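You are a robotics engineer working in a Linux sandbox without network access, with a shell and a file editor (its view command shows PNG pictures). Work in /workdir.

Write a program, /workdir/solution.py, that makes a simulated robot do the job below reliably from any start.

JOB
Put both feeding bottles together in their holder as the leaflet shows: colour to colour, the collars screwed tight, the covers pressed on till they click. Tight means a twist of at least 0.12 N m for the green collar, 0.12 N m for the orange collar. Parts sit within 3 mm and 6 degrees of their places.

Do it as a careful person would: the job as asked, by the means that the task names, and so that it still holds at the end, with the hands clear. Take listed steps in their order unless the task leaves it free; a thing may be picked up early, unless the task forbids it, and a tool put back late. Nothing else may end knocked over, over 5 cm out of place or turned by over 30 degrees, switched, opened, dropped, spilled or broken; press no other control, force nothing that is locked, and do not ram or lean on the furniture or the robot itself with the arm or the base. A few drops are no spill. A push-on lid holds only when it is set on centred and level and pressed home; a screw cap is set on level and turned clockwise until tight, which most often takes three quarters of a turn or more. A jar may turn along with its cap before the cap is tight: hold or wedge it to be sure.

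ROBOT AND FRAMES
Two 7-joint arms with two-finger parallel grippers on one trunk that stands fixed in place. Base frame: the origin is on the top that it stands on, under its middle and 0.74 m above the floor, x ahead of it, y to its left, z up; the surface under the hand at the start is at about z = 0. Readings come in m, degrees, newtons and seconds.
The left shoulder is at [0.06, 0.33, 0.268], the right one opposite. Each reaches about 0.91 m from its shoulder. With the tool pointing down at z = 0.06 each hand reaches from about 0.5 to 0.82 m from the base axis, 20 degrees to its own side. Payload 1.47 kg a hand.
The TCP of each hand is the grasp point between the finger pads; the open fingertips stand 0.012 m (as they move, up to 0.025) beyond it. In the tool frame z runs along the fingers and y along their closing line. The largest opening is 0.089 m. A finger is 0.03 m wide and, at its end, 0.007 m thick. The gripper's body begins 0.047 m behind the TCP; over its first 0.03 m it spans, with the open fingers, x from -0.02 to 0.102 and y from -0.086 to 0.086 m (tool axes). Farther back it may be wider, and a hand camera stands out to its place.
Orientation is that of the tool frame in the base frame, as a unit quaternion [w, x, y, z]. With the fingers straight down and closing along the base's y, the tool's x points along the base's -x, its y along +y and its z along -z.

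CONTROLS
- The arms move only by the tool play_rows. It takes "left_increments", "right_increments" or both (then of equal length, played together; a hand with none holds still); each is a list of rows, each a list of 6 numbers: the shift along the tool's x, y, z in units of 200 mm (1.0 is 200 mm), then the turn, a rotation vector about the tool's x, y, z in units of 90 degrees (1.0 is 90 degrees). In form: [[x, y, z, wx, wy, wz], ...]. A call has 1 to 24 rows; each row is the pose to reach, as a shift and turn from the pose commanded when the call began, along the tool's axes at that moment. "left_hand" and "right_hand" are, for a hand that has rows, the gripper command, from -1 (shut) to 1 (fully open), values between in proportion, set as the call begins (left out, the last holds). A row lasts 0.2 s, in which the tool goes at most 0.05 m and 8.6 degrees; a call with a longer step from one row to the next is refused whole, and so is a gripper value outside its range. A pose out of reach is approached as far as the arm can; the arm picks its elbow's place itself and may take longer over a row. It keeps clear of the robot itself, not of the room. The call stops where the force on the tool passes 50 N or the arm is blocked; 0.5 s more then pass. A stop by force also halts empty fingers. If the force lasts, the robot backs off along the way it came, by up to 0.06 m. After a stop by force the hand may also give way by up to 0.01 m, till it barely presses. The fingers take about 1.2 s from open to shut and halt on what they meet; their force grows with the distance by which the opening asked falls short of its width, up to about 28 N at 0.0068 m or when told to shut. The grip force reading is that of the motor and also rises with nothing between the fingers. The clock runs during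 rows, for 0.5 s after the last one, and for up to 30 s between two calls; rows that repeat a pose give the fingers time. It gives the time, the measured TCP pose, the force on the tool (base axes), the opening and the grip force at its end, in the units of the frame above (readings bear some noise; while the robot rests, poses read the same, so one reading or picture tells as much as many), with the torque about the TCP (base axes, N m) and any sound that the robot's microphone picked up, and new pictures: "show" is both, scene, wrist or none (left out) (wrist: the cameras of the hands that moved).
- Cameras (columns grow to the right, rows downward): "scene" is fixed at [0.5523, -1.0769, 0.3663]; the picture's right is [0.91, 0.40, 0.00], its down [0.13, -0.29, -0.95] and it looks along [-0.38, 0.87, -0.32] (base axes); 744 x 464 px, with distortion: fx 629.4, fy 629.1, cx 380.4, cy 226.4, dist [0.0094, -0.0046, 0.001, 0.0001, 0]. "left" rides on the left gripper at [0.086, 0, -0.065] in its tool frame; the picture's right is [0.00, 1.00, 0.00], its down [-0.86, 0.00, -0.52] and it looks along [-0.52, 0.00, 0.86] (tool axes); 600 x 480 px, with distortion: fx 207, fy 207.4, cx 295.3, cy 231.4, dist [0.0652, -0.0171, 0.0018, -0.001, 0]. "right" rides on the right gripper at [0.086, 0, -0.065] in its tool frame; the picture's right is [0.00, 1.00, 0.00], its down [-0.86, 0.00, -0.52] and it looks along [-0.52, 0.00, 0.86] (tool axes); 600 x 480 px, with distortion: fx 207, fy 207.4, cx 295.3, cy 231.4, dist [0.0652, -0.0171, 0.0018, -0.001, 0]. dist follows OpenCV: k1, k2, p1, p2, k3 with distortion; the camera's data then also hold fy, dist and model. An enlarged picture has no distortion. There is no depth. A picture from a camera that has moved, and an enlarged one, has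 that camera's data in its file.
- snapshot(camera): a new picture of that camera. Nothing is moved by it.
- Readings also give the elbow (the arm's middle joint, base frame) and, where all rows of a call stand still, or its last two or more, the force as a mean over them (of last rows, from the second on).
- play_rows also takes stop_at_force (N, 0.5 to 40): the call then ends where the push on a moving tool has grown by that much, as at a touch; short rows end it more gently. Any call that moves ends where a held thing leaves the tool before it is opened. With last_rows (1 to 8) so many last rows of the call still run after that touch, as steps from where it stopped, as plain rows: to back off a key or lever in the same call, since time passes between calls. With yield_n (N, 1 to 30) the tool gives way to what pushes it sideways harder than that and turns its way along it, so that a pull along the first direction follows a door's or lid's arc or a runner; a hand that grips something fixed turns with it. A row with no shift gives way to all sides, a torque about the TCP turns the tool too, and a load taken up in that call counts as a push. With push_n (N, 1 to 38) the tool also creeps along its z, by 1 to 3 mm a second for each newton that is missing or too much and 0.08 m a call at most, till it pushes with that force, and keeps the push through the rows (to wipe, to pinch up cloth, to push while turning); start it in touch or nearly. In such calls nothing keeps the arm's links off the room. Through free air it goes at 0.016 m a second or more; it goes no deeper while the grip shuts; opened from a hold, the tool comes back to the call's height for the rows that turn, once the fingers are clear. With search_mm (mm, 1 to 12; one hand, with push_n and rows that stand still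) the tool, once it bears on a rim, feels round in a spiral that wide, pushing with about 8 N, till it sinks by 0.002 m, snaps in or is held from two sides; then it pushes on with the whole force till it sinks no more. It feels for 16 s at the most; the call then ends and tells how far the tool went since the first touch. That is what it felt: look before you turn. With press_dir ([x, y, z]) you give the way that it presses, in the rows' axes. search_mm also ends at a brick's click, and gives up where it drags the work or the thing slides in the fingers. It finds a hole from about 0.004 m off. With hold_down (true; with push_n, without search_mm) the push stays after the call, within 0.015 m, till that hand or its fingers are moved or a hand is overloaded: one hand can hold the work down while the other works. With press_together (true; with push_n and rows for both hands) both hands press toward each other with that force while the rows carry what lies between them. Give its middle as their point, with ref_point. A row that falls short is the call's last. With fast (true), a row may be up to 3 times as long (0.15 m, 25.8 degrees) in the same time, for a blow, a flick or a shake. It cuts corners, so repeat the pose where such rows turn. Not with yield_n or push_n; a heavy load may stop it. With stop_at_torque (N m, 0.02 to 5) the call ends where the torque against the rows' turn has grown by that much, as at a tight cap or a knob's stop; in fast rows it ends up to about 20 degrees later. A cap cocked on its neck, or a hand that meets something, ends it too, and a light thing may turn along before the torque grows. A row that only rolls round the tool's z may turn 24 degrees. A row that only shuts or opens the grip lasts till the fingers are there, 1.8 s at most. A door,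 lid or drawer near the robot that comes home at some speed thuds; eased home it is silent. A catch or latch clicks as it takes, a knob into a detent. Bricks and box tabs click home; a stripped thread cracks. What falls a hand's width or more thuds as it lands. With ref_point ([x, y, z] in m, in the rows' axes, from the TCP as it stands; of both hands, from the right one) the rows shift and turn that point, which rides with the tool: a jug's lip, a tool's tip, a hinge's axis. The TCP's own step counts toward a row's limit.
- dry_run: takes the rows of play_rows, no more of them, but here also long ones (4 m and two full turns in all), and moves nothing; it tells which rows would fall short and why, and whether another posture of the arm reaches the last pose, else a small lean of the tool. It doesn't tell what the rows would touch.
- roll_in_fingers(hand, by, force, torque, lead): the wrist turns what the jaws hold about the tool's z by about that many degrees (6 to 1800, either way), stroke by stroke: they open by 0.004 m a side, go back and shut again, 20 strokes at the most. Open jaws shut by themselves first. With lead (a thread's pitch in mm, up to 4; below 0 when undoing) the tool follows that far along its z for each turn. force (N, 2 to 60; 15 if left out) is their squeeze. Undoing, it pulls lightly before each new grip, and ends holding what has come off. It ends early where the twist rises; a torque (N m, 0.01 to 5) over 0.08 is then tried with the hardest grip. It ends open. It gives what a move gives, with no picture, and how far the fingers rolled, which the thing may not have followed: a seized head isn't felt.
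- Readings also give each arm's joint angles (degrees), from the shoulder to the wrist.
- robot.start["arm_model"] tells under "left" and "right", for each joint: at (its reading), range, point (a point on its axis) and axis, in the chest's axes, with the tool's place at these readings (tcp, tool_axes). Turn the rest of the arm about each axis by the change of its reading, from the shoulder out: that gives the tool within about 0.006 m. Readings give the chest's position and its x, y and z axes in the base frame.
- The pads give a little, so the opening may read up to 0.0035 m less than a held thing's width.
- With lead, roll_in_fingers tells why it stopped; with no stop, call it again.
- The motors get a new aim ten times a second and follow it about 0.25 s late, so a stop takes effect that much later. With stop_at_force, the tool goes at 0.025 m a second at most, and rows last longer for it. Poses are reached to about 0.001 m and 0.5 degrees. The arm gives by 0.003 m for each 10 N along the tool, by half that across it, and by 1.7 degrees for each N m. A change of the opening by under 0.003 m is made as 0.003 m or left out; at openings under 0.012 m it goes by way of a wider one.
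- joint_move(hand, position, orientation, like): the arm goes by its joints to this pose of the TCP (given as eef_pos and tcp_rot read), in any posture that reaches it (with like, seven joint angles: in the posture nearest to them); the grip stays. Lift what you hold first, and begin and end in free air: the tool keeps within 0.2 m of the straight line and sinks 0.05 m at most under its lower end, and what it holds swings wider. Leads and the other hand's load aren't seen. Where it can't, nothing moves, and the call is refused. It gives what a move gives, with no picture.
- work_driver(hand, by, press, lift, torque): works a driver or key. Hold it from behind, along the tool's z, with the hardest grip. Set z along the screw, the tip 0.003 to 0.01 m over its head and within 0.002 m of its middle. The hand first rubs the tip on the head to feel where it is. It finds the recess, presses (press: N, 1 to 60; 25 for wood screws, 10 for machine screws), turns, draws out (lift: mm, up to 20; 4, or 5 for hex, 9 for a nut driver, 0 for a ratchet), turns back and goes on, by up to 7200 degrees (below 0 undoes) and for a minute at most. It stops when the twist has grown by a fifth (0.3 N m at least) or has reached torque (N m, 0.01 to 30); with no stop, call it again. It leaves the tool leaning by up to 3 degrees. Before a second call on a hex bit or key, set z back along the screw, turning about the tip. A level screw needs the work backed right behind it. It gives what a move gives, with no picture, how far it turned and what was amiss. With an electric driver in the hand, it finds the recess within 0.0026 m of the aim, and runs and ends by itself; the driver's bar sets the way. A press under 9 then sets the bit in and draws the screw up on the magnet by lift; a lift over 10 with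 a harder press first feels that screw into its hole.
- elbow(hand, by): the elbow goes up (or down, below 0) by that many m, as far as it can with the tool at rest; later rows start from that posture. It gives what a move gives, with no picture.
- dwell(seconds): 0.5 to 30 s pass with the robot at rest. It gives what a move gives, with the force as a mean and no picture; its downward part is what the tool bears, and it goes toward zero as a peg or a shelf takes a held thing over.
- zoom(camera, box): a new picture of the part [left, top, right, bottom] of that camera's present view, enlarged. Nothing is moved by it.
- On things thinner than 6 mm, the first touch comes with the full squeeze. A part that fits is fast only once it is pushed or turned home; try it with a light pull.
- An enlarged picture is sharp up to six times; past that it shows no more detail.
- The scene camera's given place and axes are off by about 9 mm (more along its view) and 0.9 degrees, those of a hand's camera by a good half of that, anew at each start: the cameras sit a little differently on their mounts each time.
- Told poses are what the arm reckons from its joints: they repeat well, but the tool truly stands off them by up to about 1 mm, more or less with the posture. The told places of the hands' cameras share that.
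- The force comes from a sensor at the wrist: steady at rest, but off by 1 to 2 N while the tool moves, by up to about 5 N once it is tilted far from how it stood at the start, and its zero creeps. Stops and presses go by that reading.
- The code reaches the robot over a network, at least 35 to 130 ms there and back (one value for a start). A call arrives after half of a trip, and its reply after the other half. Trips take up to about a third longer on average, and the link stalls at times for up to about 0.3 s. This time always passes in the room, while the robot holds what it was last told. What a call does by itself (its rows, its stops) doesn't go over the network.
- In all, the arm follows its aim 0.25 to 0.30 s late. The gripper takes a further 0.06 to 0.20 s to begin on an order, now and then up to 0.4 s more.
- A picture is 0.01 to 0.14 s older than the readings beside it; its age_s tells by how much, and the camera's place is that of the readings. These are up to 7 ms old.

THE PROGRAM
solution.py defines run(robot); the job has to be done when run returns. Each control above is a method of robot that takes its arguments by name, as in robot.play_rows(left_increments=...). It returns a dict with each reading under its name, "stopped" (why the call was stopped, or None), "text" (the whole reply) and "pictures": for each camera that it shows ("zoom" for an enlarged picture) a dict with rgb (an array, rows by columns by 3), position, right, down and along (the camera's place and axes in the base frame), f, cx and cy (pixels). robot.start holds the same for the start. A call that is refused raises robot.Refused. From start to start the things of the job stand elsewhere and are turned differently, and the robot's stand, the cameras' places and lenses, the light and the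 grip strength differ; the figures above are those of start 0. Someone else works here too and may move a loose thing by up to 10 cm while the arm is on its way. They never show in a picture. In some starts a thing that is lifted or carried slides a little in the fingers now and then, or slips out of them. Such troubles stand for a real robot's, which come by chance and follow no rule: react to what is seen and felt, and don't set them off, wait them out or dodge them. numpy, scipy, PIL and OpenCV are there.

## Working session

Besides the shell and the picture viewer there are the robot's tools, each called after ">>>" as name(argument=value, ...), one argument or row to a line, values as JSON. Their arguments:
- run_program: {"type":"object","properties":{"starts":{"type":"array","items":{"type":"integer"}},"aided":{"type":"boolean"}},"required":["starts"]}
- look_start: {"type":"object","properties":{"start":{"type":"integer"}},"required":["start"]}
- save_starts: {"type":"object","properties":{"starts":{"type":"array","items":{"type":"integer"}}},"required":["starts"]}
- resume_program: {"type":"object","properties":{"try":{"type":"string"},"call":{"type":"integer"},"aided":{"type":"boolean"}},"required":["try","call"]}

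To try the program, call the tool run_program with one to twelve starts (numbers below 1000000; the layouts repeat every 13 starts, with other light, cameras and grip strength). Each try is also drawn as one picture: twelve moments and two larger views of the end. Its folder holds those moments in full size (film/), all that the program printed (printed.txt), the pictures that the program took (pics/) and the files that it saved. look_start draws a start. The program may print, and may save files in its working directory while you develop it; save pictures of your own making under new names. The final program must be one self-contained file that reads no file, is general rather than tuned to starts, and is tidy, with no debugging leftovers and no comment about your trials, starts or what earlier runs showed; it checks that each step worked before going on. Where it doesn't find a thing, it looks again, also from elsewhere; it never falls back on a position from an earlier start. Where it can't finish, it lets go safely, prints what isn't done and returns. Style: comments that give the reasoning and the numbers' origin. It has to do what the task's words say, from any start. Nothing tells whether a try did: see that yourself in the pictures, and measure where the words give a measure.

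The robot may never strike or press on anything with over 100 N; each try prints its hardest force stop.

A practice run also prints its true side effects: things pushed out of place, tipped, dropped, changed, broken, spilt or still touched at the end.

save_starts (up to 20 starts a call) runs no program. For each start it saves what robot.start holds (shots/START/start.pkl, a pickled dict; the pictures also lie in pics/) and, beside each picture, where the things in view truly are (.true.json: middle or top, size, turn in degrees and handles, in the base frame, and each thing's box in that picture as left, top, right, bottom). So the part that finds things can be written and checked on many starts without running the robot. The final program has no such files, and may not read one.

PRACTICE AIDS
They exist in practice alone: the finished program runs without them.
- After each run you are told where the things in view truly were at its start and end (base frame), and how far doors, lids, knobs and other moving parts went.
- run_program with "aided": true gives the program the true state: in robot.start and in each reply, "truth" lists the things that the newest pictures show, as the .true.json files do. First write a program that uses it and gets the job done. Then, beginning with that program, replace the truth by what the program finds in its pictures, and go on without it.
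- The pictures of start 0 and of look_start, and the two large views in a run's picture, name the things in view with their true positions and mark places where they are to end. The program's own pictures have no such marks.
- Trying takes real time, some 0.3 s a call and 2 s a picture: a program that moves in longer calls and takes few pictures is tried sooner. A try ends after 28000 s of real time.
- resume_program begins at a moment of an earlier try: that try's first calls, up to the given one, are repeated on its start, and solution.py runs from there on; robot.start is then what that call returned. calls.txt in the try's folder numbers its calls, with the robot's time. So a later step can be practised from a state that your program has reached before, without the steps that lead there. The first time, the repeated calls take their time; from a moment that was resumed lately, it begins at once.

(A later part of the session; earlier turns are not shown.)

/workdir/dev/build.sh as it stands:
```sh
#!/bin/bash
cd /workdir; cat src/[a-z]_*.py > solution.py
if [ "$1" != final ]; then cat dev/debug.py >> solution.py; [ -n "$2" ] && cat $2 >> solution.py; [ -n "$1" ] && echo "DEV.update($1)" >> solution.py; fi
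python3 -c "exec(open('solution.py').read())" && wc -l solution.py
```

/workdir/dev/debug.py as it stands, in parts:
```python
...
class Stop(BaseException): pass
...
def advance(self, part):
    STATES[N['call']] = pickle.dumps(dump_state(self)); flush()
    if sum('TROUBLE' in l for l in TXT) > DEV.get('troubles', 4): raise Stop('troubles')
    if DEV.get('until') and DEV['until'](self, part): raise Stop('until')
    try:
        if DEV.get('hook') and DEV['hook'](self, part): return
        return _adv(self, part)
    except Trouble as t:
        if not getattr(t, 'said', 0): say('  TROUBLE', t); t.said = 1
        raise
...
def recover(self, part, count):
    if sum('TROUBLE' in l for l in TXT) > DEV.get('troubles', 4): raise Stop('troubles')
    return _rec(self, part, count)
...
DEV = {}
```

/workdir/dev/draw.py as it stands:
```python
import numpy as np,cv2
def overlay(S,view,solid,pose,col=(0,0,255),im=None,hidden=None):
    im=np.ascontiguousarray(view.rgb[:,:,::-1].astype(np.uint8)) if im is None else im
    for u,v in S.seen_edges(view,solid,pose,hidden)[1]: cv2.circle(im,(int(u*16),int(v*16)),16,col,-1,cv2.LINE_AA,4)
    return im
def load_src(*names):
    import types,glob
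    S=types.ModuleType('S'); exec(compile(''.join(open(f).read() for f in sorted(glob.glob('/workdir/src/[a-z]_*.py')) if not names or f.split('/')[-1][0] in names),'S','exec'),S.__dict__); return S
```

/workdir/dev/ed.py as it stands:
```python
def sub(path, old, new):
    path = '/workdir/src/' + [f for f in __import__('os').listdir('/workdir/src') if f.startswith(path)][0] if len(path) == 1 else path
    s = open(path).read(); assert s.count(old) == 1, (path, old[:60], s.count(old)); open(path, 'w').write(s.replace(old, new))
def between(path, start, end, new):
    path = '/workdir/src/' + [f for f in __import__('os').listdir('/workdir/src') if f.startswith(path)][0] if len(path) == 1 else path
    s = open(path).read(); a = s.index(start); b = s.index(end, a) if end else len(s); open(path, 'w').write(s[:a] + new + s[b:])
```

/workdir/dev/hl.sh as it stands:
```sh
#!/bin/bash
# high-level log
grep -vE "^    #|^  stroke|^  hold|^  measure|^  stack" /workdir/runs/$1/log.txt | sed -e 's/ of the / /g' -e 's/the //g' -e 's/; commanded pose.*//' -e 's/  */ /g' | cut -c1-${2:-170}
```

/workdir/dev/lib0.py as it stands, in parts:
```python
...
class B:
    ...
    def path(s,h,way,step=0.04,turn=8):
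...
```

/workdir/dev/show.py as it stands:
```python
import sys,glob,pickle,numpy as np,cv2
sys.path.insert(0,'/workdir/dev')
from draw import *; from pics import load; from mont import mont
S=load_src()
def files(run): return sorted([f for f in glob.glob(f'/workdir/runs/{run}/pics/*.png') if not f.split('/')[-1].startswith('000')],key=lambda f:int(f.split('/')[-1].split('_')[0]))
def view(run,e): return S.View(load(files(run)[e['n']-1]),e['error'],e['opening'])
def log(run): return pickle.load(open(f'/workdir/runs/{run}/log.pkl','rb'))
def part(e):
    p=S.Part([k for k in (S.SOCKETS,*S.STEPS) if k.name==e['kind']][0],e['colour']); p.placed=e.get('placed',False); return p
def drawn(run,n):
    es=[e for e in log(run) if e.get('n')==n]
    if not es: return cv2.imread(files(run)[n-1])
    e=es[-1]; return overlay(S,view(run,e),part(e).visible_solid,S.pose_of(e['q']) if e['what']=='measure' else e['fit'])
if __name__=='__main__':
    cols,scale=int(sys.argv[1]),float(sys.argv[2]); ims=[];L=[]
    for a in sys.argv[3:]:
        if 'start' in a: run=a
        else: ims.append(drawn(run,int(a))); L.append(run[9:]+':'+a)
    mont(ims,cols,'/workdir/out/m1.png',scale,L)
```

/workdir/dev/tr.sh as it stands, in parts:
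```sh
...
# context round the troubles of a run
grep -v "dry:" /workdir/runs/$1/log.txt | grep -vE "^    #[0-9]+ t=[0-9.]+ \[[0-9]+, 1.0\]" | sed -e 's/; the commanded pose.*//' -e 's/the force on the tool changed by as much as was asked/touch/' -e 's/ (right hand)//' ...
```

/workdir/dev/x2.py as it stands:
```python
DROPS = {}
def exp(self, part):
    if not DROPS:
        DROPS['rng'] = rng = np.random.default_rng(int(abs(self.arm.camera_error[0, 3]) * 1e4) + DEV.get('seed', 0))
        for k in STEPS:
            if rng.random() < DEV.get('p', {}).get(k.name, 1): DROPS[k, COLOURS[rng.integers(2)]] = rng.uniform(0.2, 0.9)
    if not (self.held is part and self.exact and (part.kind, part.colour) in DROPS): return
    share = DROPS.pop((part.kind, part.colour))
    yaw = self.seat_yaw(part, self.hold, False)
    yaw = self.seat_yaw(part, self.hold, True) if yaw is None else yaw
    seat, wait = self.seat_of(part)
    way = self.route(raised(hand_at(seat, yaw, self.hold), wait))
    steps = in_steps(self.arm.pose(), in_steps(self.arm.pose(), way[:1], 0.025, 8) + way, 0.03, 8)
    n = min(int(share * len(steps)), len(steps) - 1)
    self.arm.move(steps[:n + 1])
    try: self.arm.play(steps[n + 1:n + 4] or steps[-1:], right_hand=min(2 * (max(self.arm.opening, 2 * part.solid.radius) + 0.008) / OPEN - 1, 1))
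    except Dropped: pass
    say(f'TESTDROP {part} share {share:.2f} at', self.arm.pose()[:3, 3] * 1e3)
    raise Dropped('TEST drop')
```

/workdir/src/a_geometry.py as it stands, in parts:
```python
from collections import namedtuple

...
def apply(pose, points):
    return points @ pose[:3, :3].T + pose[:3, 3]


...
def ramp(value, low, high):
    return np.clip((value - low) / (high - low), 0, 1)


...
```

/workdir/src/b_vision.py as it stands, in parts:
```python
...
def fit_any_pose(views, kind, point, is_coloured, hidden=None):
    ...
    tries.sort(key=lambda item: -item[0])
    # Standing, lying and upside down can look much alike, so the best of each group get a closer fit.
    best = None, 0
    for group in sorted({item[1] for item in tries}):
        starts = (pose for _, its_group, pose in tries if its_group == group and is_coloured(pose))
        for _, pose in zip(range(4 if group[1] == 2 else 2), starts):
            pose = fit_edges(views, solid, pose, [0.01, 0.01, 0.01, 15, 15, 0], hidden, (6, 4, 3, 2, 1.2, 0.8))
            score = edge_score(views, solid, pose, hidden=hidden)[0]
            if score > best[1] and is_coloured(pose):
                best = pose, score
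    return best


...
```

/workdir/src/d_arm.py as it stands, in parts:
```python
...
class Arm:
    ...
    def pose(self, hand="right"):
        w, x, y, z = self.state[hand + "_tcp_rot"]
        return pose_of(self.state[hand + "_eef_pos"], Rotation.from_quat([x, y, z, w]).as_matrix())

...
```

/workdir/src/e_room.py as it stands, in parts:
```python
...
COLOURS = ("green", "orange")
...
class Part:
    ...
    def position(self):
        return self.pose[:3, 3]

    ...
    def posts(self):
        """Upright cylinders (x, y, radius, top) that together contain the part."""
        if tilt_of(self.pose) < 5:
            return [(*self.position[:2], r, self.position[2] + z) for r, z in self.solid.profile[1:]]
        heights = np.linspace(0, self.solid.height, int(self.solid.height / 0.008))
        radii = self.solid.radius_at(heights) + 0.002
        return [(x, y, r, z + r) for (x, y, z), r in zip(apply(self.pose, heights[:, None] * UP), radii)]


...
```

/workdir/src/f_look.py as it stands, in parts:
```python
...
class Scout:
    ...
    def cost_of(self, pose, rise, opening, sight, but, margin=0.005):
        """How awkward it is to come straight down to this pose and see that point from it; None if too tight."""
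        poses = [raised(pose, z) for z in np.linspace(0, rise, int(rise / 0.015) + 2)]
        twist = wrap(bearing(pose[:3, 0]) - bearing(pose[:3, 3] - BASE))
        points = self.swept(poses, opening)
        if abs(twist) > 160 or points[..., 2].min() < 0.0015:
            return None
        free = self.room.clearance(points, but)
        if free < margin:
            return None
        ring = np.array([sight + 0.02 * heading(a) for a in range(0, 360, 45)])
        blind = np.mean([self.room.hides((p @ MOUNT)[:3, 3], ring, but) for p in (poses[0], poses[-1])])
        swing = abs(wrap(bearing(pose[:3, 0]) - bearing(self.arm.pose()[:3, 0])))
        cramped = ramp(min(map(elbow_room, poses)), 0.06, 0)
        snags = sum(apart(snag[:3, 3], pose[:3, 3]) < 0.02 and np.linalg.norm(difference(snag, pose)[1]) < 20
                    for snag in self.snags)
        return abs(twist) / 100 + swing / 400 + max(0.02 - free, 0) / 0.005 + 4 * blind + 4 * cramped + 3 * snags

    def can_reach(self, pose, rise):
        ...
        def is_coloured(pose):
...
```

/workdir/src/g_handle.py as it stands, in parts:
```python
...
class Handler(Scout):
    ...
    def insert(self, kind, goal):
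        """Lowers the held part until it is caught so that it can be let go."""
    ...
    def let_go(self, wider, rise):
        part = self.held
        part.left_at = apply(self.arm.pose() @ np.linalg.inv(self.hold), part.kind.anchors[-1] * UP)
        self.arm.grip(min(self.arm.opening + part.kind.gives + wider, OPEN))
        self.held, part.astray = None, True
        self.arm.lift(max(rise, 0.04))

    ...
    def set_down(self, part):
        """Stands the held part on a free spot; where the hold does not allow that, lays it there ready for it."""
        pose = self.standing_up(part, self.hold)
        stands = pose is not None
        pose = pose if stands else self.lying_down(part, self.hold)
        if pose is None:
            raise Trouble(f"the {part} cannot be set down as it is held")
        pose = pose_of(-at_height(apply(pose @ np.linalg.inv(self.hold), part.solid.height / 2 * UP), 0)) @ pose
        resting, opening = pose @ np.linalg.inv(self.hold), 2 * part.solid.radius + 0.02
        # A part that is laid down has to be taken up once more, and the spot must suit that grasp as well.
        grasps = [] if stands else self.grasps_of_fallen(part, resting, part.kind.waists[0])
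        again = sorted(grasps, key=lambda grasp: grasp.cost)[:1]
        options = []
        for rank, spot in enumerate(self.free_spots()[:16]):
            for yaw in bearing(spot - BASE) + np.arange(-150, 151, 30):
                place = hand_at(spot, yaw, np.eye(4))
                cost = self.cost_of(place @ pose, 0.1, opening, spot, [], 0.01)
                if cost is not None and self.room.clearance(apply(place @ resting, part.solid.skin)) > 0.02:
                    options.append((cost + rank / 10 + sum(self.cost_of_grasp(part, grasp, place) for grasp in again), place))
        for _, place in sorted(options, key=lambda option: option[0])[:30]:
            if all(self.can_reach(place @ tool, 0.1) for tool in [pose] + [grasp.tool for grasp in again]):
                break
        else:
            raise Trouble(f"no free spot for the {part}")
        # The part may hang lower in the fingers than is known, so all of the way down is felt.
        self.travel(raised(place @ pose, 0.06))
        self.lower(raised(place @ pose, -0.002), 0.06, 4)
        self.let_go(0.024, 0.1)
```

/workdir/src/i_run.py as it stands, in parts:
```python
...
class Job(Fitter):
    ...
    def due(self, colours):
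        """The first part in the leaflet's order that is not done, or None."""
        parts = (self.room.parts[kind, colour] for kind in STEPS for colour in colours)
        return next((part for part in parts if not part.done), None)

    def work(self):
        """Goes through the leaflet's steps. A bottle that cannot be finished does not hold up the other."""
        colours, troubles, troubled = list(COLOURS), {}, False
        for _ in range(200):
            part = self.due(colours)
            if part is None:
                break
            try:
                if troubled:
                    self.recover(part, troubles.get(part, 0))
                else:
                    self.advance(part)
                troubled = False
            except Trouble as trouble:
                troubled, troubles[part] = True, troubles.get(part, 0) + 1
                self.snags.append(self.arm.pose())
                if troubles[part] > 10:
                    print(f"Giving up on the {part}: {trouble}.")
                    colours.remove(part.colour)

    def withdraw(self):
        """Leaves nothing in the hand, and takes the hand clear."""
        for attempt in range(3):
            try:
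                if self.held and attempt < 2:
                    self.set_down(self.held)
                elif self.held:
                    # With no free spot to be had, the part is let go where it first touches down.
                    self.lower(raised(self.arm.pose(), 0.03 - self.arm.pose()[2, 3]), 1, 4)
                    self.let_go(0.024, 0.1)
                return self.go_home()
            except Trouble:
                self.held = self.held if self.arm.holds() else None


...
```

>>> run_program(
  starts=[53,54,55,56,58,59,64,65,66],
  aided=true,
)

```text
start 53: the program ran to its end; ended at 467 s after 375 calls; force stops 0; side effects: none; picture: runs/028_start53/film.png
truly, at the start (base frame, m): bottle holder middle [0.248, -0.311, 0.017], turned -31.0 degrees; green feeding bottle middle [0.279, -0.12, 0.056], turned -61.0 degrees; vent tube middle [0.372, -0.203, 0.059], turned -57.0 degrees; teat middle [0.111, -0.173, 0.021], turned -55.0 degrees; orange feeding bottle middle [0.437, -0.434, 0.056], turned -44.0 degrees; vent tube middle [0.411, -0.261, 0.059], turned -57.0 degrees; teat middle [0.247, -0.487, 0.021], turned -78.0 degrees; green collar middle [0.017, -0.119, 0.011], turned 68.0 degrees; green teat cover middle [0.173, -0.112, 0.023], turned 51.0 degrees; orange collar middle [0.355, -0.527, 0.011], turned 43.0 degrees; orange teat cover middle [0.533, -0.492, 0.023], turned 82.0 degrees; feeding bottle leaflet middle [0.458, -0.049, 0.133], turned -47.0 degrees; drying stand middle [0.391, -0.232, 0.022], turned -57.0 degrees
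truly, at the end (base frame, m): bottle holder middle [0.248, -0.311, 0.017], turned -32.0 degrees; green feeding bottle middle [0.202, -0.281, 0.064], turned -94.0 degrees; vent tube middle [0.202, -0.281, 0.083], turned -34.0 degrees; orange feeding bottle middle [0.296, -0.34, 0.064], turned -62.0 degrees; vent tube middle [0.295, -0.34, 0.083], turned -25.0 degrees; teat middle [0.296, -0.34, 0.144], turned -82.0 degrees; green collar middle [0.202, -0.281, 0.121], turned -176.0 degrees; green teat cover middle [0.202, -0.281, 0.149], turned 7.0 degrees; orange collar middle [0.296, -0.34, 0.121], turned -141.0 degrees; orange teat cover middle [0.296, -0.34, 0.149], turned 99.0 degrees; drying stand middle [0.391, -0.232, 0.022], turned -57.0 degrees
Both bottles are put together.
calls 375 pics 104 cpu 39s 364MB twists [0.19, 0.3] troubles: []

start 54: the program ran to its end; ended at 571 s after 427 calls; force stops 0; side effects: none; picture: runs/028_start54/film.png
truly, at the start (base frame, m): bottle holder middle [0.258, -0.348, 0.017], turned -66.0 degrees; green feeding bottle middle [0.164, -0.096, 0.056], turned -63.0 degrees; vent tube middle [0.35, -0.165, 0.059], turned -71.0 degrees; teat middle [0.058, -0.212, 0.021], turned -17.0 degrees; orange feeding bottle middle [0.451, -0.284, 0.056], turned -60.0 degrees; vent tube middle [0.372, -0.231, 0.059], turned -71.0 degrees; teat middle [0.388, -0.451, 0.021], turned -78.0 degrees; green teat cover middle [0.209, 0.01, 0.023], turned 16.0 degrees; orange collar middle [0.4, -0.542, 0.011], turned 17.0 degrees; orange teat cover middle [0.522, -0.476, 0.023], turned 74.0 degrees; feeding bottle leaflet middle [0.461, -0.027, 0.133], turned -46.0 degrees; drying stand middle [0.361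, -0.198, 0.022], turned -71.0 degrees
truly, at the end (base frame, m): bottle holder middle [0.26, -0.348, 0.017], turned -66.0 degrees; green feeding bottle middle [0.238, -0.297, 0.064], turned -112.0 degrees; vent tube middle [0.238, -0.297, 0.083], turned -52.0 degrees; orange feeding bottle middle [0.282, -0.398, 0.064], turned -102.0 degrees; vent tube middle [0.282, -0.398, 0.083], turned -114.0 degrees; teat middle [0.283, -0.398, 0.144], turned -93.0 degrees; green collar middle [0.238, -0.297, 0.121], turned 90.0 degrees; green teat cover middle [0.238, -0.297, 0.149], turned -125.0 degrees; orange collar middle [0.282, -0.398, 0.121], turned -167.0 degrees; orange teat cover middle [0.282, -0.398, 0.149], turned 78.0 degrees
Both bottles are put together.
calls 427 pics 116 cpu 59s 363MB twists [0.3, 0.3] troubles: ['part slipped out fingers']

start 55: the program ran to its end; ended at 614 s after 505 calls; force stops 0; side effects: none; picture: runs/028_start55/film.png
truly, at the start (base frame, m): bottle holder middle [0.221, -0.289, 0.017], turned -42.0 degrees; green feeding bottle middle [0.283, -0.13, 0.056], turned -53.0 degrees; vent tube middle [0.338, -0.194, 0.059], turned -56.0 degrees; teat middle [0.141, -0.13, 0.021], turned -14.0 degrees; orange feeding bottle middle [0.463, -0.355, 0.056], turned -83.0 degrees; vent tube middle [0.377, -0.252, 0.059], turned -56.0 degrees; teat middle [0.292, -0.52, 0.021], turned -25.0 degrees; green collar middle [0.016, -0.169, 0.011], turned 26.0 degrees; green teat cover middle [0.163, -0.049, 0.023], turned 46.0 degrees; orange collar middle [0.387, -0.59, 0.011], turned 32.0 degrees; orange teat cover middle [0.477, -0.511, 0.023], turned 69.0 degrees; feeding bottle leaflet middle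 [0.54, -0.14, 0.133], turned -51.0 degrees; drying stand middle [0.358, -0.223, 0.022], turned -56.0 degrees
truly, at the end (base frame, m): bottle holder middle [0.222, -0.289, 0.017], turned -42.0 degrees; green feeding bottle middle [0.181, -0.252, 0.064], turned -74.0 degrees; vent tube middle [0.181, -0.252, 0.083], turned -30.0 degrees; orange feeding bottle middle [0.263, -0.326, 0.064], turned -134.0 degrees; vent tube middle [0.264, -0.325, 0.083], turned 45.0 degrees; green collar middle [0.181, -0.252, 0.121], turned 104.0 degrees; green teat cover middle [0.181, -0.252, 0.149], turned 45.0 degrees; orange collar middle [0.263, -0.326, 0.121], turned -134.0 degrees; orange teat cover middle [0.263, -0.326, 0.149], turned 104.0 degrees; drying stand middle [0.357, -0.223, 0.022], turned -56.0 degrees
Both bottles are put together.
calls 505 pics 121 cpu 73s 363MB twists [0.3, 0.3] troubles: ['part slipped out fingers']

start 56: the program ran to its end; ended at 444 s after 356 calls; force stops 0; side effects: none; picture: runs/028_start56/film.png
truly, at the start (base frame, m): bottle holder middle [0.251, -0.285, 0.017], turned -53.0 degrees; green feeding bottle middle [0.192, -0.081, 0.056], turned -45.0 degrees; vent tube middle [0.322, -0.195, 0.059], turned -45.0 degrees; teat middle [0.159, -0.15, 0.021], turned -18.0 degrees; orange feeding bottle middle [0.404, -0.364, 0.056], turned -47.0 degrees; vent tube middle [0.371, -0.244, 0.059], turned -45.0 degrees; teat middle [0.26, -0.461, 0.021], turned -79.0 degrees; green teat cover middle [0.113, -0.015, 0.023], turned 34.0 degrees; orange collar middle [0.4, -0.517, 0.011], turned 15.0 degrees; orange teat cover middle [0.445, -0.428, 0.023], turned 61.0 degrees; feeding bottle leaflet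 middle [0.444, -0.08, 0.133], turned -50.0 degrees; drying stand middle [0.346, -0.219, 0.022], turned -45.0 degrees
truly, at the end (base frame, m): bottle holder middle [0.252, -0.285, 0.017], turned -53.0 degrees; green feeding bottle middle [0.219, -0.241, 0.064], turned -69.0 degrees; vent tube middle [0.219, -0.241, 0.083], turned -21.0 degrees; orange feeding bottle middle [0.285, -0.329, 0.064], turned -66.0 degrees; vent tube middle [0.286, -0.329, 0.083], turned -81.0 degrees; green collar middle [0.219, -0.241, 0.121], turned 174.0 degrees; green teat cover middle [0.219, -0.241, 0.149], turned -14.0 degrees; orange collar middle [0.285, -0.329, 0.121], turned -153.0 degrees; orange teat cover middle [0.285, -0.329, 0.149], turned 76.0 degrees; drying stand middle [0.346, -0.219, 0.022], turned -44.0 degrees
Both bottles are put together.
calls 356 pics 99 cpu 38s 364MB twists [0.3, 0.3] troubles: []

start 58: the program ran to its end; ended at 499 s after 420 calls; force stops 0; side effects: none; picture: runs/028_start58/film.png
truly, at the start (base frame, m): bottle holder middle [0.15, -0.243, 0.017], turned -52.0 degrees; green feeding bottle middle [0.135, -0.046, 0.056], turned -56.0 degrees; vent tube middle [0.189, -0.123, 0.059], turned -50.0 degrees; teat middle [0.006, -0.138, 0.021], turned -61.0 degrees; orange feeding bottle middle [0.359, -0.226, 0.056], turned -78.0 degrees; vent tube middle [0.234, -0.177, 0.059], turned -50.0 degrees; teat middle [0.184, -0.427, 0.021], turned -70.0 degrees; green collar middle [-0.033, -0.205, 0.011], turned 26.0 degrees; green teat cover middle [0.109, 0.041, 0.023], turned 21.0 degrees; orange collar middle [0.373, -0.471, 0.011], turned 81.0 degrees; orange teat cover middle [0.413, -0.387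, 0.023], turned 41.0 degrees; feeding bottle leaflet middle [0.384, 0.027, 0.133], turned -36.0 degrees; drying stand middle [0.211, -0.15, 0.022], turned -50.0 degrees
truly, at the end (base frame, m): bottle holder middle [0.154, -0.242, 0.017], turned -52.0 degrees; green feeding bottle middle [0.12, -0.198, 0.064], turned -44.0 degrees; vent tube middle [0.119, -0.198, 0.083], turned -94.0 degrees; orange feeding bottle middle [0.188, -0.285, 0.064], turned -88.0 degrees; vent tube middle [0.188, -0.284, 0.083], turned -65.0 degrees; teat middle [0.188, -0.285, 0.144], turned -21.0 degrees; green collar middle [0.12, -0.198, 0.121], turned 122.0 degrees; green teat cover middle [0.12, -0.198, 0.149], turned 1.0 degrees; orange collar middle [0.188, -0.285, 0.121], turned -49.0 degrees; orange teat cover middle [0.188, -0.285, 0.149], turned 68.0 degrees; feeding bottle leaflet middle [0.384, 0.027, 0.133], turned -36.0 degrees
Both bottles are put together.
calls 420 pics 99 cpu 44s 363MB twists [0.3, 0.17] troubles: []

start 59: the program ran to its end; ended at 512 s after 431 calls; force stops 0; side effects: none; picture: runs/028_start59/film.png
truly, at the start (base frame, m): bottle holder middle [0.217, -0.294, 0.017], turned -34.0 degrees; green feeding bottle middle [0.19, -0.08, 0.056], turned -60.0 degrees; vent tube middle [0.324, -0.225, 0.059], turned -32.0 degrees; teat middle [0.11, -0.152, 0.021], turned -20.0 degrees; orange feeding bottle middle [0.399, -0.371, 0.056], turned -65.0 degrees; vent tube middle [0.384, -0.262, 0.059], turned -32.0 degrees; teat middle [0.37, -0.442, 0.021], turned -56.0 degrees; green collar middle [0.034, -0.118, 0.011], turned 45.0 degrees; green teat cover middle [0.127, -0.009, 0.023], turned 21.0 degrees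; orange collar middle [0.337, -0.563, 0.011], turned 63.0 degrees; orange teat cover middle [0.489, -0.555, 0.023], turned 18.0 degrees; feeding bottle leaflet middle [0.537, -0.149, 0.133], turned -56.0 degrees; drying stand middle [0.354, -0.244, 0.022], turned -32.0 degrees
truly, at the end (base frame, m): bottle holder middle [0.218, -0.293, 0.017], turned -34.0 degrees; green feeding bottle middle [0.172, -0.263, 0.064], turned -67.0 degrees; vent tube middle [0.171, -0.262, 0.083], turned -23.0 degrees; orange feeding bottle middle [0.264, -0.324, 0.064], turned -74.0 degrees; vent tube middle [0.264, -0.324, 0.083], turned 132.0 degrees; teat middle [0.264, -0.324, 0.144], turned -81.0 degrees; green collar middle [0.172, -0.263, 0.121], turned 153.0 degrees; green teat cover middle [0.172, -0.263, 0.149], turned 5.0 degrees; orange collar middle [0.264, -0.324, 0.121], turned -113.0 degrees; orange teat cover middle [0.264, -0.324, 0.149], turned 17.0 degrees; drying stand middle [0.353, -0.244, 0.022], turned -32.0 degrees
Both bottles are put together.
calls 431 pics 109 cpu 51s 364MB twists [0.3, 0.17] troubles: []

start 64: the program ran to its end; ended at 563 s after 410 calls; force stops 0; side effects: none; picture: runs/028_start64/film.png
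truly, at the start (base frame, m): bottle holder middle [0.322, -0.421, 0.017], turned -74.0 degrees; green feeding bottle middle [0.336, -0.163, 0.056], turned -49.0 degrees; vent tube middle [0.463, -0.276, 0.059], turned -70.0 degrees; teat middle [0.359, -0.248, 0.021], turned -46.0 degrees; orange feeding bottle middle [0.506, -0.481, 0.056], turned -17.0 degrees; vent tube middle [0.487, -0.342, 0.059], turned -70.0 degrees; teat middle [0.427, -0.536, 0.021], turned -82.0 degrees; green collar middle [0.041, -0.22, 0.011], turned 41.0 degrees; green teat cover middle [0.17, -0.254, 0.023], turned 16.0 degrees; orange collar middle [0.463, -0.623, 0.011], turned 53.0 degrees; orange teat cover middle [0.576, -0.548, 0.023], turned 60.0 degrees; feeding bottle leaflet middle [0.593, -0.161, 0.133], turned -39.0 degrees; drying stand middle [0.475, -0.309, 0.022], turned -70.0 degrees
truly, at the end (base frame, m): bottle holder middle [0.324, -0.422, 0.017], turned -75.0 degrees; green feeding bottle middle [0.31, -0.369, 0.064], turned -106.0 degrees; vent tube middle [0.31, -0.369, 0.083], turned -61.0 degrees; teat middle [0.31, -0.369, 0.144], turned -16.0 degrees; orange feeding bottle middle [0.339, -0.475, 0.064], turned -46.0 degrees; vent tube middle [0.339, -0.474, 0.083], turned -116.0 degrees; teat middle [0.339, -0.475, 0.144], turned -136.0 degrees; green collar middle [0.31, -0.369, 0.121], turned 95.0 degrees; green teat cover middle [0.31, -0.369, 0.149], turned -26.0 degrees; orange collar middle [0.339, -0.475, 0.121], turned -139.0 degrees; orange teat cover middle [0.339, -0.475, 0.149], turned 55.0 degrees; drying stand middle [0.474, -0.309, 0.022], turned -70.0 degrees; tea set leaflet middle [0.328, 0.469, 0.133], turned 135.0 degrees
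Both bottles are put together.
calls 410 pics 113 cpu 68s 364MB twists [0.13, 0.3, 0.3] troubles: []

start 65: the program ran to its end; ended at 2578 s after 2147 calls; force stops 0; side effects: none; picture: runs/028_start65/film.png
truly, at the start (base frame, m): bottle holder middle [0.266, -0.317, 0.017], turned -27.0 degrees; green feeding bottle middle [0.233, -0.082, 0.056], turned -72.0 degrees; vent tube middle [0.302, -0.166, 0.059], turned -39.0 degrees; teat middle [0.156, -0.161, 0.021], turned -49.0 degrees; orange feeding bottle middle [0.495, -0.337, 0.056], turned -49.0 degrees; vent tube middle [0.356, -0.21, 0.059], turned -39.0 degrees; teat middle [0.44, -0.376, 0.021], turned -68.0 degrees; green teat cover middle [0.087, -0.198, 0.023], turned 70.0 degrees; orange collar middle [0.32, -0.584, 0.011], turned 56.0 degrees; orange teat cover middle [0.473, -0.543, 0.023], turned 48.0 degrees; feeding bottle leaflet middle [0.416, -0.012, 0.133], turned -38.0 degrees; drying stand middle [0.329, -0.188, 0.022], turned -39.0 degrees
truly, at the end (base frame, m): bottle holder middle [0.266, -0.317, 0.017], turned -27.0 degrees; green feeding bottle middle [0.218, -0.292, 0.064], turned -83.0 degrees; vent tube middle [0.218, -0.292, 0.083], turned -34.0 degrees; teat middle [0.156, -0.161, 0.021], turned -49.0 degrees; orange feeding bottle middle [0.315, -0.343, 0.064], turned -50.0 degrees; vent tube middle [0.478, -0.301, 0.011], turned -115.0 degrees; teat middle [0.44, -0.376, 0.021], turned -68.0 degrees; green collar middle [-0.019, -0.229, 0.011], turned 32.0 degrees; green teat cover middle [0.087, -0.198, 0.023], turned 70.0 degrees; orange collar middle [0.32, -0.584, 0.011], turned 56.0 degrees; orange teat cover middle [0.473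, -0.543, 0.023], turned 48.0 degrees; feeding bottle leaflet middle [0.416, -0.012, 0.133], turned -38.0 degrees
Not done: vent tube of the orange bottle, teat of the green bottle, teat of the orange bottle, green collar, orange collar, green cover, orange cover.
calls 2147 pics 239 cpu 424s 362MB twists [] troubles: ['fingers met something at fallen vent tube orange b', 'fingers met something at fallen vent tube orange b']

start 66: the program ran to its end; ended at 594 s after 451 calls; force stops 0; side effects: none; picture: runs/028_start66/film.png
truly, at the start (base frame, m): bottle holder middle [0.248, -0.311, 0.017], turned -31.0 degrees; green feeding bottle middle [0.279, -0.12, 0.056], turned -61.0 degrees; vent tube middle [0.372, -0.203, 0.059], turned -57.0 degrees; teat middle [0.111, -0.173, 0.021], turned -55.0 degrees; orange feeding bottle middle [0.437, -0.434, 0.056], turned -44.0 degrees; vent tube middle [0.411, -0.261, 0.059], turned -57.0 degrees; teat middle [0.247, -0.487, 0.021], turned -78.0 degrees; green collar middle [0.017, -0.119, 0.011], turned 68.0 degrees; green teat cover middle [0.173, -0.112, 0.023], turned 51.0 degrees; orange collar middle [0.355, -0.527, 0.011], turned 43.0 degrees; orange teat cover middle [0.533, -0.492, 0.023], turned 82.0 degrees; feeding bottle leaflet middle [0.458, -0.049, 0.133], turned -47.0 degrees; drying stand middle [0.391, -0.232, 0.022], turned -57.0 degrees
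truly, at the end (base frame, m): bottle holder middle [0.251, -0.311, 0.017], turned -32.0 degrees; green feeding bottle middle [0.205, -0.281, 0.064], turned -91.0 degrees; vent tube middle [0.205, -0.281, 0.083], turned -49.0 degrees; orange feeding bottle middle [0.298, -0.34, 0.064], turned 135.0 degrees; vent tube middle [0.298, -0.34, 0.083], turned -83.0 degrees; green collar middle [0.205, -0.281, 0.121], turned 176.0 degrees; green teat cover middle [0.205, -0.281, 0.149], turned 3.0 degrees; orange collar middle [0.298, -0.34, 0.121], turned -119.0 degrees; orange teat cover middle [0.298, -0.34, 0.149], turned -166.0 degrees; drying stand middle [0.39, -0.232, 0.022], turned -57.0 degrees
Both bottles are put together.
calls 451 pics 120 cpu 80s 363MB twists [0.3, 0.15, 0.3] troubles: ['fingers met something at fallen orange bottle']
```

```bash
cd /workdir; dev/hl.sh 028_start65 170 | grep -vE "found|look_round" | sed -n 8,34p; f() { sed -e 's/; the commanded pose.*//' -e 's/the force on the tool changed by as much as was asked/touch/' -e 's/ (right hand)//' -e 's/ of the [a-z]* bottle//' -e 's/  */ /g' | cut -c1-170; }; tail -42 runs/028_start65/log.txt | head -30 | f; grep -c TESTDROP runs/028*/log.txt | tr '\n' ' '; grep -h leant runs/028*/log.txt | wc -l; for r in runs/028*; do grep -o " e=[0-9]*" $r/log.txt | cut -c4- | sort -n | head -1; done | tr '\n' ' '
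```

```text
pick_standing vent tube orange bottle #103
TESTDROP vent tube orange bottle share 0.59 at [ 325.2 -323.8 248. ]
 TROUBLE TEST drop
search_for vent tube orange bottle #128
 inspect vent tube orange bottle pics[38, 39] at [ 416. -340. 10.] -> mid [ 384.4 -323.2 11.3] tilt 81 to -27 s=0.62 3s true [ 384. -322. 11.] tilt 81
pick_fallen vent tube orange bottle #134
 TROUBLE fingers met something at fallen vent tube orange bottle
search_for vent tube orange bottle #152
 inspect vent tube orange bottle pics[45, 46] at [ 416. -340. 10.] -> mid [ 384.5 -323.3 11.4] tilt 81 to -27 s=0.61 3s true [ 384. -322. 11.] tilt 81
pick_fallen vent tube orange bottle #158
 TROUBLE fingers met something at fallen vent tube orange bottle
search_for vent tube orange bottle #176
 inspect vent tube orange bottle pics[52, 53] at [ 416. -340. 10.] -> mid [ 384.7 -323.1 12. ] tilt 81 to -27 s=0.60 3s true [ 384. -322. 11.] tilt 81
pick_fallen vent tube orange bottle #182
set_down vent tube orange bottle #187
 inspect vent tube orange bottle pics[54, 55] at [ 511. -317.2 17.5] -> mid [ 480.8 -302.4 11.8] tilt 81 to -26 s=0.59 3s true [ 480. -302. 11.] tilt 81
pick_fallen vent tube orange bottle #199
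set_down vent tube orange bottle #208
 inspect vent tube orange bottle pics[56, 57] at [ 510.7 -316. 17.8] -> mid [ 478.5 -300.8 11.1] tilt 81 to -26 s=0.60 3s true [ 478. -300. 11.] tilt 81
pick_fallen vent tube orange bottle #220
set_down vent tube orange bottle #229
 inspect vent tube orange bottle pics[58, 59] at [ 510.9 -316.5 16.2] -> mid [ 479.1 -302. 12. ] tilt 81 to -26 s=0.60 3s true [ 479. -301. 11.] tilt 81
pick_fallen vent tube orange bottle #241
set_down vent tube orange bottle #250
 inspect vent tube orange bottle pics[60, 61] at [ 510.9 -316.8 17.7] -> mid [ 478.7 -301.3 11.3] tilt 81 to -27 s=0.59 3s true [ 478. -301. 11.] tilt 81
pick_fallen vent tube orange bottle #262
set_down vent tube orange bottle #271
 #2097 t=2514.6 [1, -1.0] p=[ 513.9 -319.2 35.7] tw=-28 ln=0.1 F=[-0.3, -0.9, 0.1] T=0.03 w=32.7 g=28.3 e=531 
set_down vent tube #2097
 #2100 t=2517.9 [9] p=[ 514.2 -317.1 95.2] tw=-28 ln=0.4 F=[-0.4, -0.8, 0.0] T=0.03 w=32.7 g=27.7 e=549 
 #2101 t=2521.1 [13, 4] p=[ 514. -316.7 34.7] tw=-28 ln=0.5 F=[-1.2, -0.1, 2.9] T=0.03 w=32.7 g=28.0 e=531 
 #2102 t=2522.3 [1, 0.27] p=[ 513.7 -317. 34.3] tw=-28 ln=0.5 F=[-0.4, -0.9, 0.3] T=0.03 w=56.7 g=0.0 e=531 
 #2103 t=2523.7 [4] p=[ 513.1 -316.9 134.3] tw=-28 ln=0.5 F=[-0.5, -0.8, 0.2] T=0.03 w=56.7 g=0.1 e=557 
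 #2105 t=2526.2 [9, 1.0] p=[ 510.4 -315.4 199.7] tw=70 ln=0.2 F=[-0.4, -0.8, 0.0] T=0.03 w=88.8 g=0.1 e=562 
 #2108 t=2529.1 [11, 1.0] p=[ 510.5 -315.5 199.8] tw=-70 ln=0.5 F=[-0.3, -0.9, 0.1] T=0.04 w=88.8 g=0.0 e=562 
 inspect vent tube pics[236, 237] at [ 510.6 -315.2 16.3] -> mid [ 478.3 -300.2 11.2] tilt 81 to -27 s=0.60 3s true [ 478. -299. 11.] tilt 81
pick_fallen vent tube #2109
 #2110 dry: : row 11, 12 (row 11: joint 7 at its end (1 is at the shoulder); short by 0.001 m and 13.0 degrees; another posture of t
 #2111 dry: : row 11, 12 (row 11: joint 7 at its end (1 is at the shoulder); short by 0.002 m and 12.0 degrees; another posture of t
 #2112 dry: : row 11, 12 (row 11: joint 7 at its end (1 is at the shoulder); short by 0.0 m and 12.0 degrees; another posture of the
 #2113 dry: : row 11, 12 (row 11: joint 7 at its end (1 is at the shoulder); short by 0.0 m and 12.0 degrees; another posture of the
 #2115 t=2534.6 [5, 0.08] p=[ 512.9 -317.1 135.2] tw=-28 ln=0.4 F=[-0.3, -0.8, 0.1] T=0.04 w=48.1 g=0.0 e=557 
 #2116 t=2535.8 [3] p=[ 512.8 -317.3 74.2] tw=-29 ln=0.5 F=[-0.5, -0.7, 0.1] T=0.04 w=48.1 g=0.1 e=544 
 #2117 t=2538.0 [8, 6] p=[ 512.3 -317.4 35.2] tw=-28 ln=0.3 F=[-0.3, -0.8, 0.3] T=0.04 w=48.1 g=0.0 e=532 
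 #2118 t=2539.4 [1, -1.0] p=[ 512.3 -317.4 35.4] tw=-28 ln=0.3 F=[-0.4, -0.8, 0.6] T=0.04 w=32.7 g=27.7 e=533 
set_down vent tube #2118
 #2121 t=2542.8 [9] p=[ 513.6 -317.7 96. ] tw=-28 ln=0.3 F=[-0.4, -0.9, -0.1] T=0.04 w=32.7 g=27.7 e=550 
 #2122 t=2546.2 [13, 4] p=[ 513. -318.1 35.4] tw=-28 ln=0.2 F=[0.0, -0.5, 0.9] T=0.04 w=32.7 g=28.1 e=532 ['stopped in row 13: touch
 #2123 t=2547.4 [1, 0.27] p=[ 513. -318.2 35.3] tw=-28 ln=0.2 F=[-0.4, -0.8, 0.2] T=0.04 w=56.7 g=0.0 e=532 
 #2124 t=2548.8 [4] p=[ 513.4 -317.4 135.6] tw=-28 ln=0.2 F=[-0.4, -0.8, -0.2] T=0.05 w=56.7 g=0.1 e=557 
 #2126 t=2551.3 [9, 1.0] p=[ 510.7 -316.8 199.6] tw=70 ln=0.3 F=[-0.4, -0.8, 0.0] T=0.02 w=88.8 g=0.0 e=562 
 #2129 t=2554.2 [11, 1.0] p=[ 510.4 -317. 199.8] tw=-70 ln=0.2 F=[-0.4, -0.8, 0.1] T=0.04 w=88.8 g=0.0 e=563 
 inspect vent tube pics[238, 239] at [ 510.3 -316.6 17.1] -> mid [ 478.3 -302. 11.4] tilt 81 to -27 s=0.59 3s true [ 478. -301. 11.] tilt 81
pick_fallen vent tube #2130
 #2131 dry: : row 11, 12 (row 11: joint 7 at its end (1 is at the shoulder); short by 0.0 m and 13.0 degrees; another posture of the
 #2132 dry: : row 11, 12 (row 11: joint 7 at its end (1 is at the shoulder); short by 0.0 m and 12.0 degrees; another posture of the
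 #2133 dry: : row 11, 12 (row 11: joint 7 at its end (1 is at the shoulder); short by 0.001 m and 11.0 degrees; another posture of t
runs/028_start53/log.txt:2 runs/028_start54/log.txt:2 runs/028_start55/log.txt:3 runs/028_start56/log.txt:2 runs/028_start58/log.txt:2 runs/028_start59/log.txt:3 runs/028_start64/log.txt:3 runs/028_start65/log.txt:1 runs/028_start66/log.txt:3 0
332 362 252 362 282 322 365 364 363 
```

```bash
cd /workdir && f() { sed -e 's/; the commanded pose.*//' -e 's/the force on the tool changed by as much as was asked/touch/' -e 's/ (right hand)//' -e 's/ of the [a-z]* bottle//' -e 's/  */ /g' | cut -c1-190; }; grep -B3 "met something" runs/028_start65/log.txt | f;  grep -B6 "met something" runs/028_start66/log.txt | f; grep -A8 "met something" runs/028_start66/log.txt | grep inspect; dev/hl.sh 028_start66 | grep -B3 -A9 "met something" | grep -v found; python3 dev/show.py 4 0.55 028_start65 38 39; cp out/m1.png out/m2.png
```

```text
 #137 t=144.6 [6, 0.08] p=[ 429.6 -346.8 130.8] tw=155 ln=42.2 F=[0.1, 0.0, 0.6] T=0.01 w=48.3 g=0.0 e=516 
 #138 t=145.8 [3] p=[ 429.3 -346.1 71.5] tw=155 ln=42.1 F=[-0.2, 0.0, 0.6] T=-0.01 w=48.3 g=0.1 e=502 
 #139 t=148.2 [9, 6] p=[ 429.7 -347.3 38.2] tw=155 ln=41.6 F=[-0.4, -0.2, 1.1] T=-0.02 w=48.3 g=0.2 e=491 ['stopped in row 9: touch
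 TROUBLE the fingers met something at the fallen vent tube
--
 #161 t=183.8 [6, 0.08] p=[ 429.7 -346.9 131.6] tw=155 ln=41.8 F=[0.0, -0.2, 0.8] T=-0.01 w=48.3 g=0.0 e=517 
 #162 t=185.0 [3] p=[ 429.1 -346.1 71.3] tw=155 ln=42.1 F=[0.1, 0.0, 0.8] T=0.01 w=48.3 g=0.0 e=501 
 #163 t=187.5 [9, 6] p=[ 429.3 -346.4 37. ] tw=155 ln=42.0 F=[-0.3, -0.1, 0.8] T=0.0 w=48.3 g=0.5 e=490 ['stopped in row 9: touch
 TROUBLE the fingers met something at the fallen vent tube
 #108 t=143.6 [11, 1.0] p=[ 432.3 -601. 251.5] tw=-70 ln=0.0 F=[-0.1, -0.1, -0.1] T=0.0 w=88.8 g=0.1 e=560 
 inspect orange bottle pics[28, 29] at [ 432.5 -600.8 91.9] -> mid [ 422.5 -610.1 33.2] tilt 180 to -49 s=0.65 11s true [ 421. -608. 56.] tilt 0
pick_fallen orange bottle #109
 #111 t=157.9 [7, 0.47] p=[ 426.7 -612.9 137.7] tw=-2 ln=30.0 F=[0.2, 0.1, 0.2] T=0.02 w=64.8 g=0.1 e=475 
 #112 t=159.1 [3] p=[ 426. -614.4 95.5] tw=-2 ln=30.2 F=[0.0, 0.4, 0.5] T=0.03 w=64.8 g=0.0 e=462 
 #113 t=161.3 [12, 6] p=[ 426.7 -614.1 64.1] tw=-2 ln=30.0 F=[-0.1, -0.2, 1.4] T=0.0 w=64.8 g=0.0 e=449 ['stopped in row 9: touch
 TROUBLE the fingers met something at the fallen orange bottle
set_down orange bottle #97
 inspect orange bottle pics[28, 29] at [ 432.5 -600.8 91.9] -> mid [ 422.5 -610.1 33.2] tilt 180 to -49 s=0.65 11s true [ 421. -608. 56.] tilt 0
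pick_fallen orange bottle #109
 TROUBLE fingers met something at fallen orange bottle
look_round #114
search_for orange bottle #126
 inspect orange bottle pics[35, 36] at [ 436. -584. 20.] -> mid [ 422.5 -609.6 56.2] tilt 0 to 126 s=0.63 6s true [ 421. -608. 56.] tilt 0
pick_standing orange bottle #132
put orange bottle #141
pick_standing vent tube green bottle #151
TESTDROP vent tube green bottle share 0.26 at [ 352.9 -212.7 227.5]
 TROUBLE TEST drop
```

View /workdir/out/m1.png

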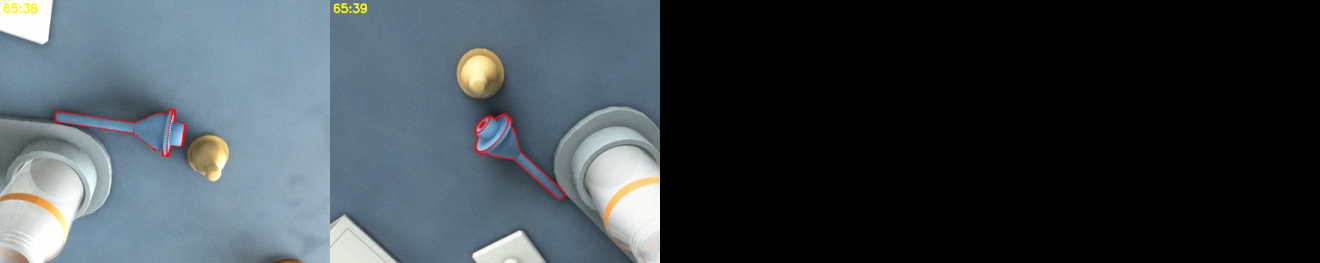

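```bash
cd /workdir && cat > /tmp/e.py <<'EOF'
import sys; sys.path.insert(0,'dev')
from ed import *
sub('f', """        return abs(twist) / 100 + swing / 400 + max(0.02 - free, 0) / 0.005 + 4 * blind + 4 * cramped + 3 * snags
""", """        twisted = abs(twist) / 100 + 3 * ramp(abs(twist), 120, 160)     # the last joint ends at 175 degrees
        return twisted + swing / 400 + 4 * ramp(free, 0.02, 0) + 4 * blind + 4 * cramped + 3 * snags
""")
sub('e', """            return [(*self.position[:2], r, self.position[2] + z) for r, z in self.solid.profile[1:]]
""", """            # None is so thin that it could slip between the points that stand for the hand.
            return [(*self.position[:2], max(r, 0.01), self.position[2] + z) for r, z in self.solid.profile[1:]]
""")
sub('b', "if score > best[1] and is_coloured(pose):", "if score > best[1] and apply(pose, solid.skin)[:, 2].min() > -0.007 and is_coloured(pose):")
sub('g', """        self.let_go(0.024, 0.1)
""", """        self.let_go(0.024, 0.1)
        if not stands:
            self.snags.append(place @ pose)     # should it have to be laid down again, then not in the same way
""")
between('i', "    def work(", "    def withdraw", '''    def work(self):
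        """Goes through the leaflet's steps. A bottle that cannot be finished does not hold up the other."""
        colours, steps, troubles, trouble = list(COLOURS), Counter(), Counter(), None
        while part := self.due(colours):
            steps[part] += 1
            try:
                if trouble:
                    self.recover(part, troubles[part])
                else:
                    self.advance(part)
                trouble = None
            except Trouble as new:
                trouble = str(new)
                troubles[part] += 1
                self.snags.append(self.arm.pose())
            # A part takes three steps at the most, and some six more each time it falls.
            if steps[part] > 36 and not part.done:
                print(f"Giving up on the {part}: {trouble or 'it cannot be brought upright'}.")
                colours.remove(part.colour)

''')
sub('a', "from collections import namedtuple", "from collections import Counter, namedtuple")
sub('dev/debug.py', """    if sum('TROUBLE' in l for l in TXT) > DEV.get('troubles', 4): raise Stop('troubles')
    if DEV.get('until')""", """    if sum('TROUBLE' in l for l in TXT) > DEV.get('troubles', 4): raise Stop('troubles')
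    if self.arm.state['clock'] > DEV.get('clock', 800): raise Stop('clock')
    if DEV.get('until')""")
EOF
python3 /tmp/e.py; python3 --version; dev/build.sh "troubles=10, hook=exp, p={'bottle':0.6,'vent tube':0.5,'teat':0.6,'collar':0.6,'cover':0.5}, seed=4" dev/x2.py; grep -h "stroke push" runs/028*/log.txt | awk '{print $2}' | sort | uniq -c
```

```text
Python 3.13.15
1971 solution.py
     13 push=14
     67 push=7
```

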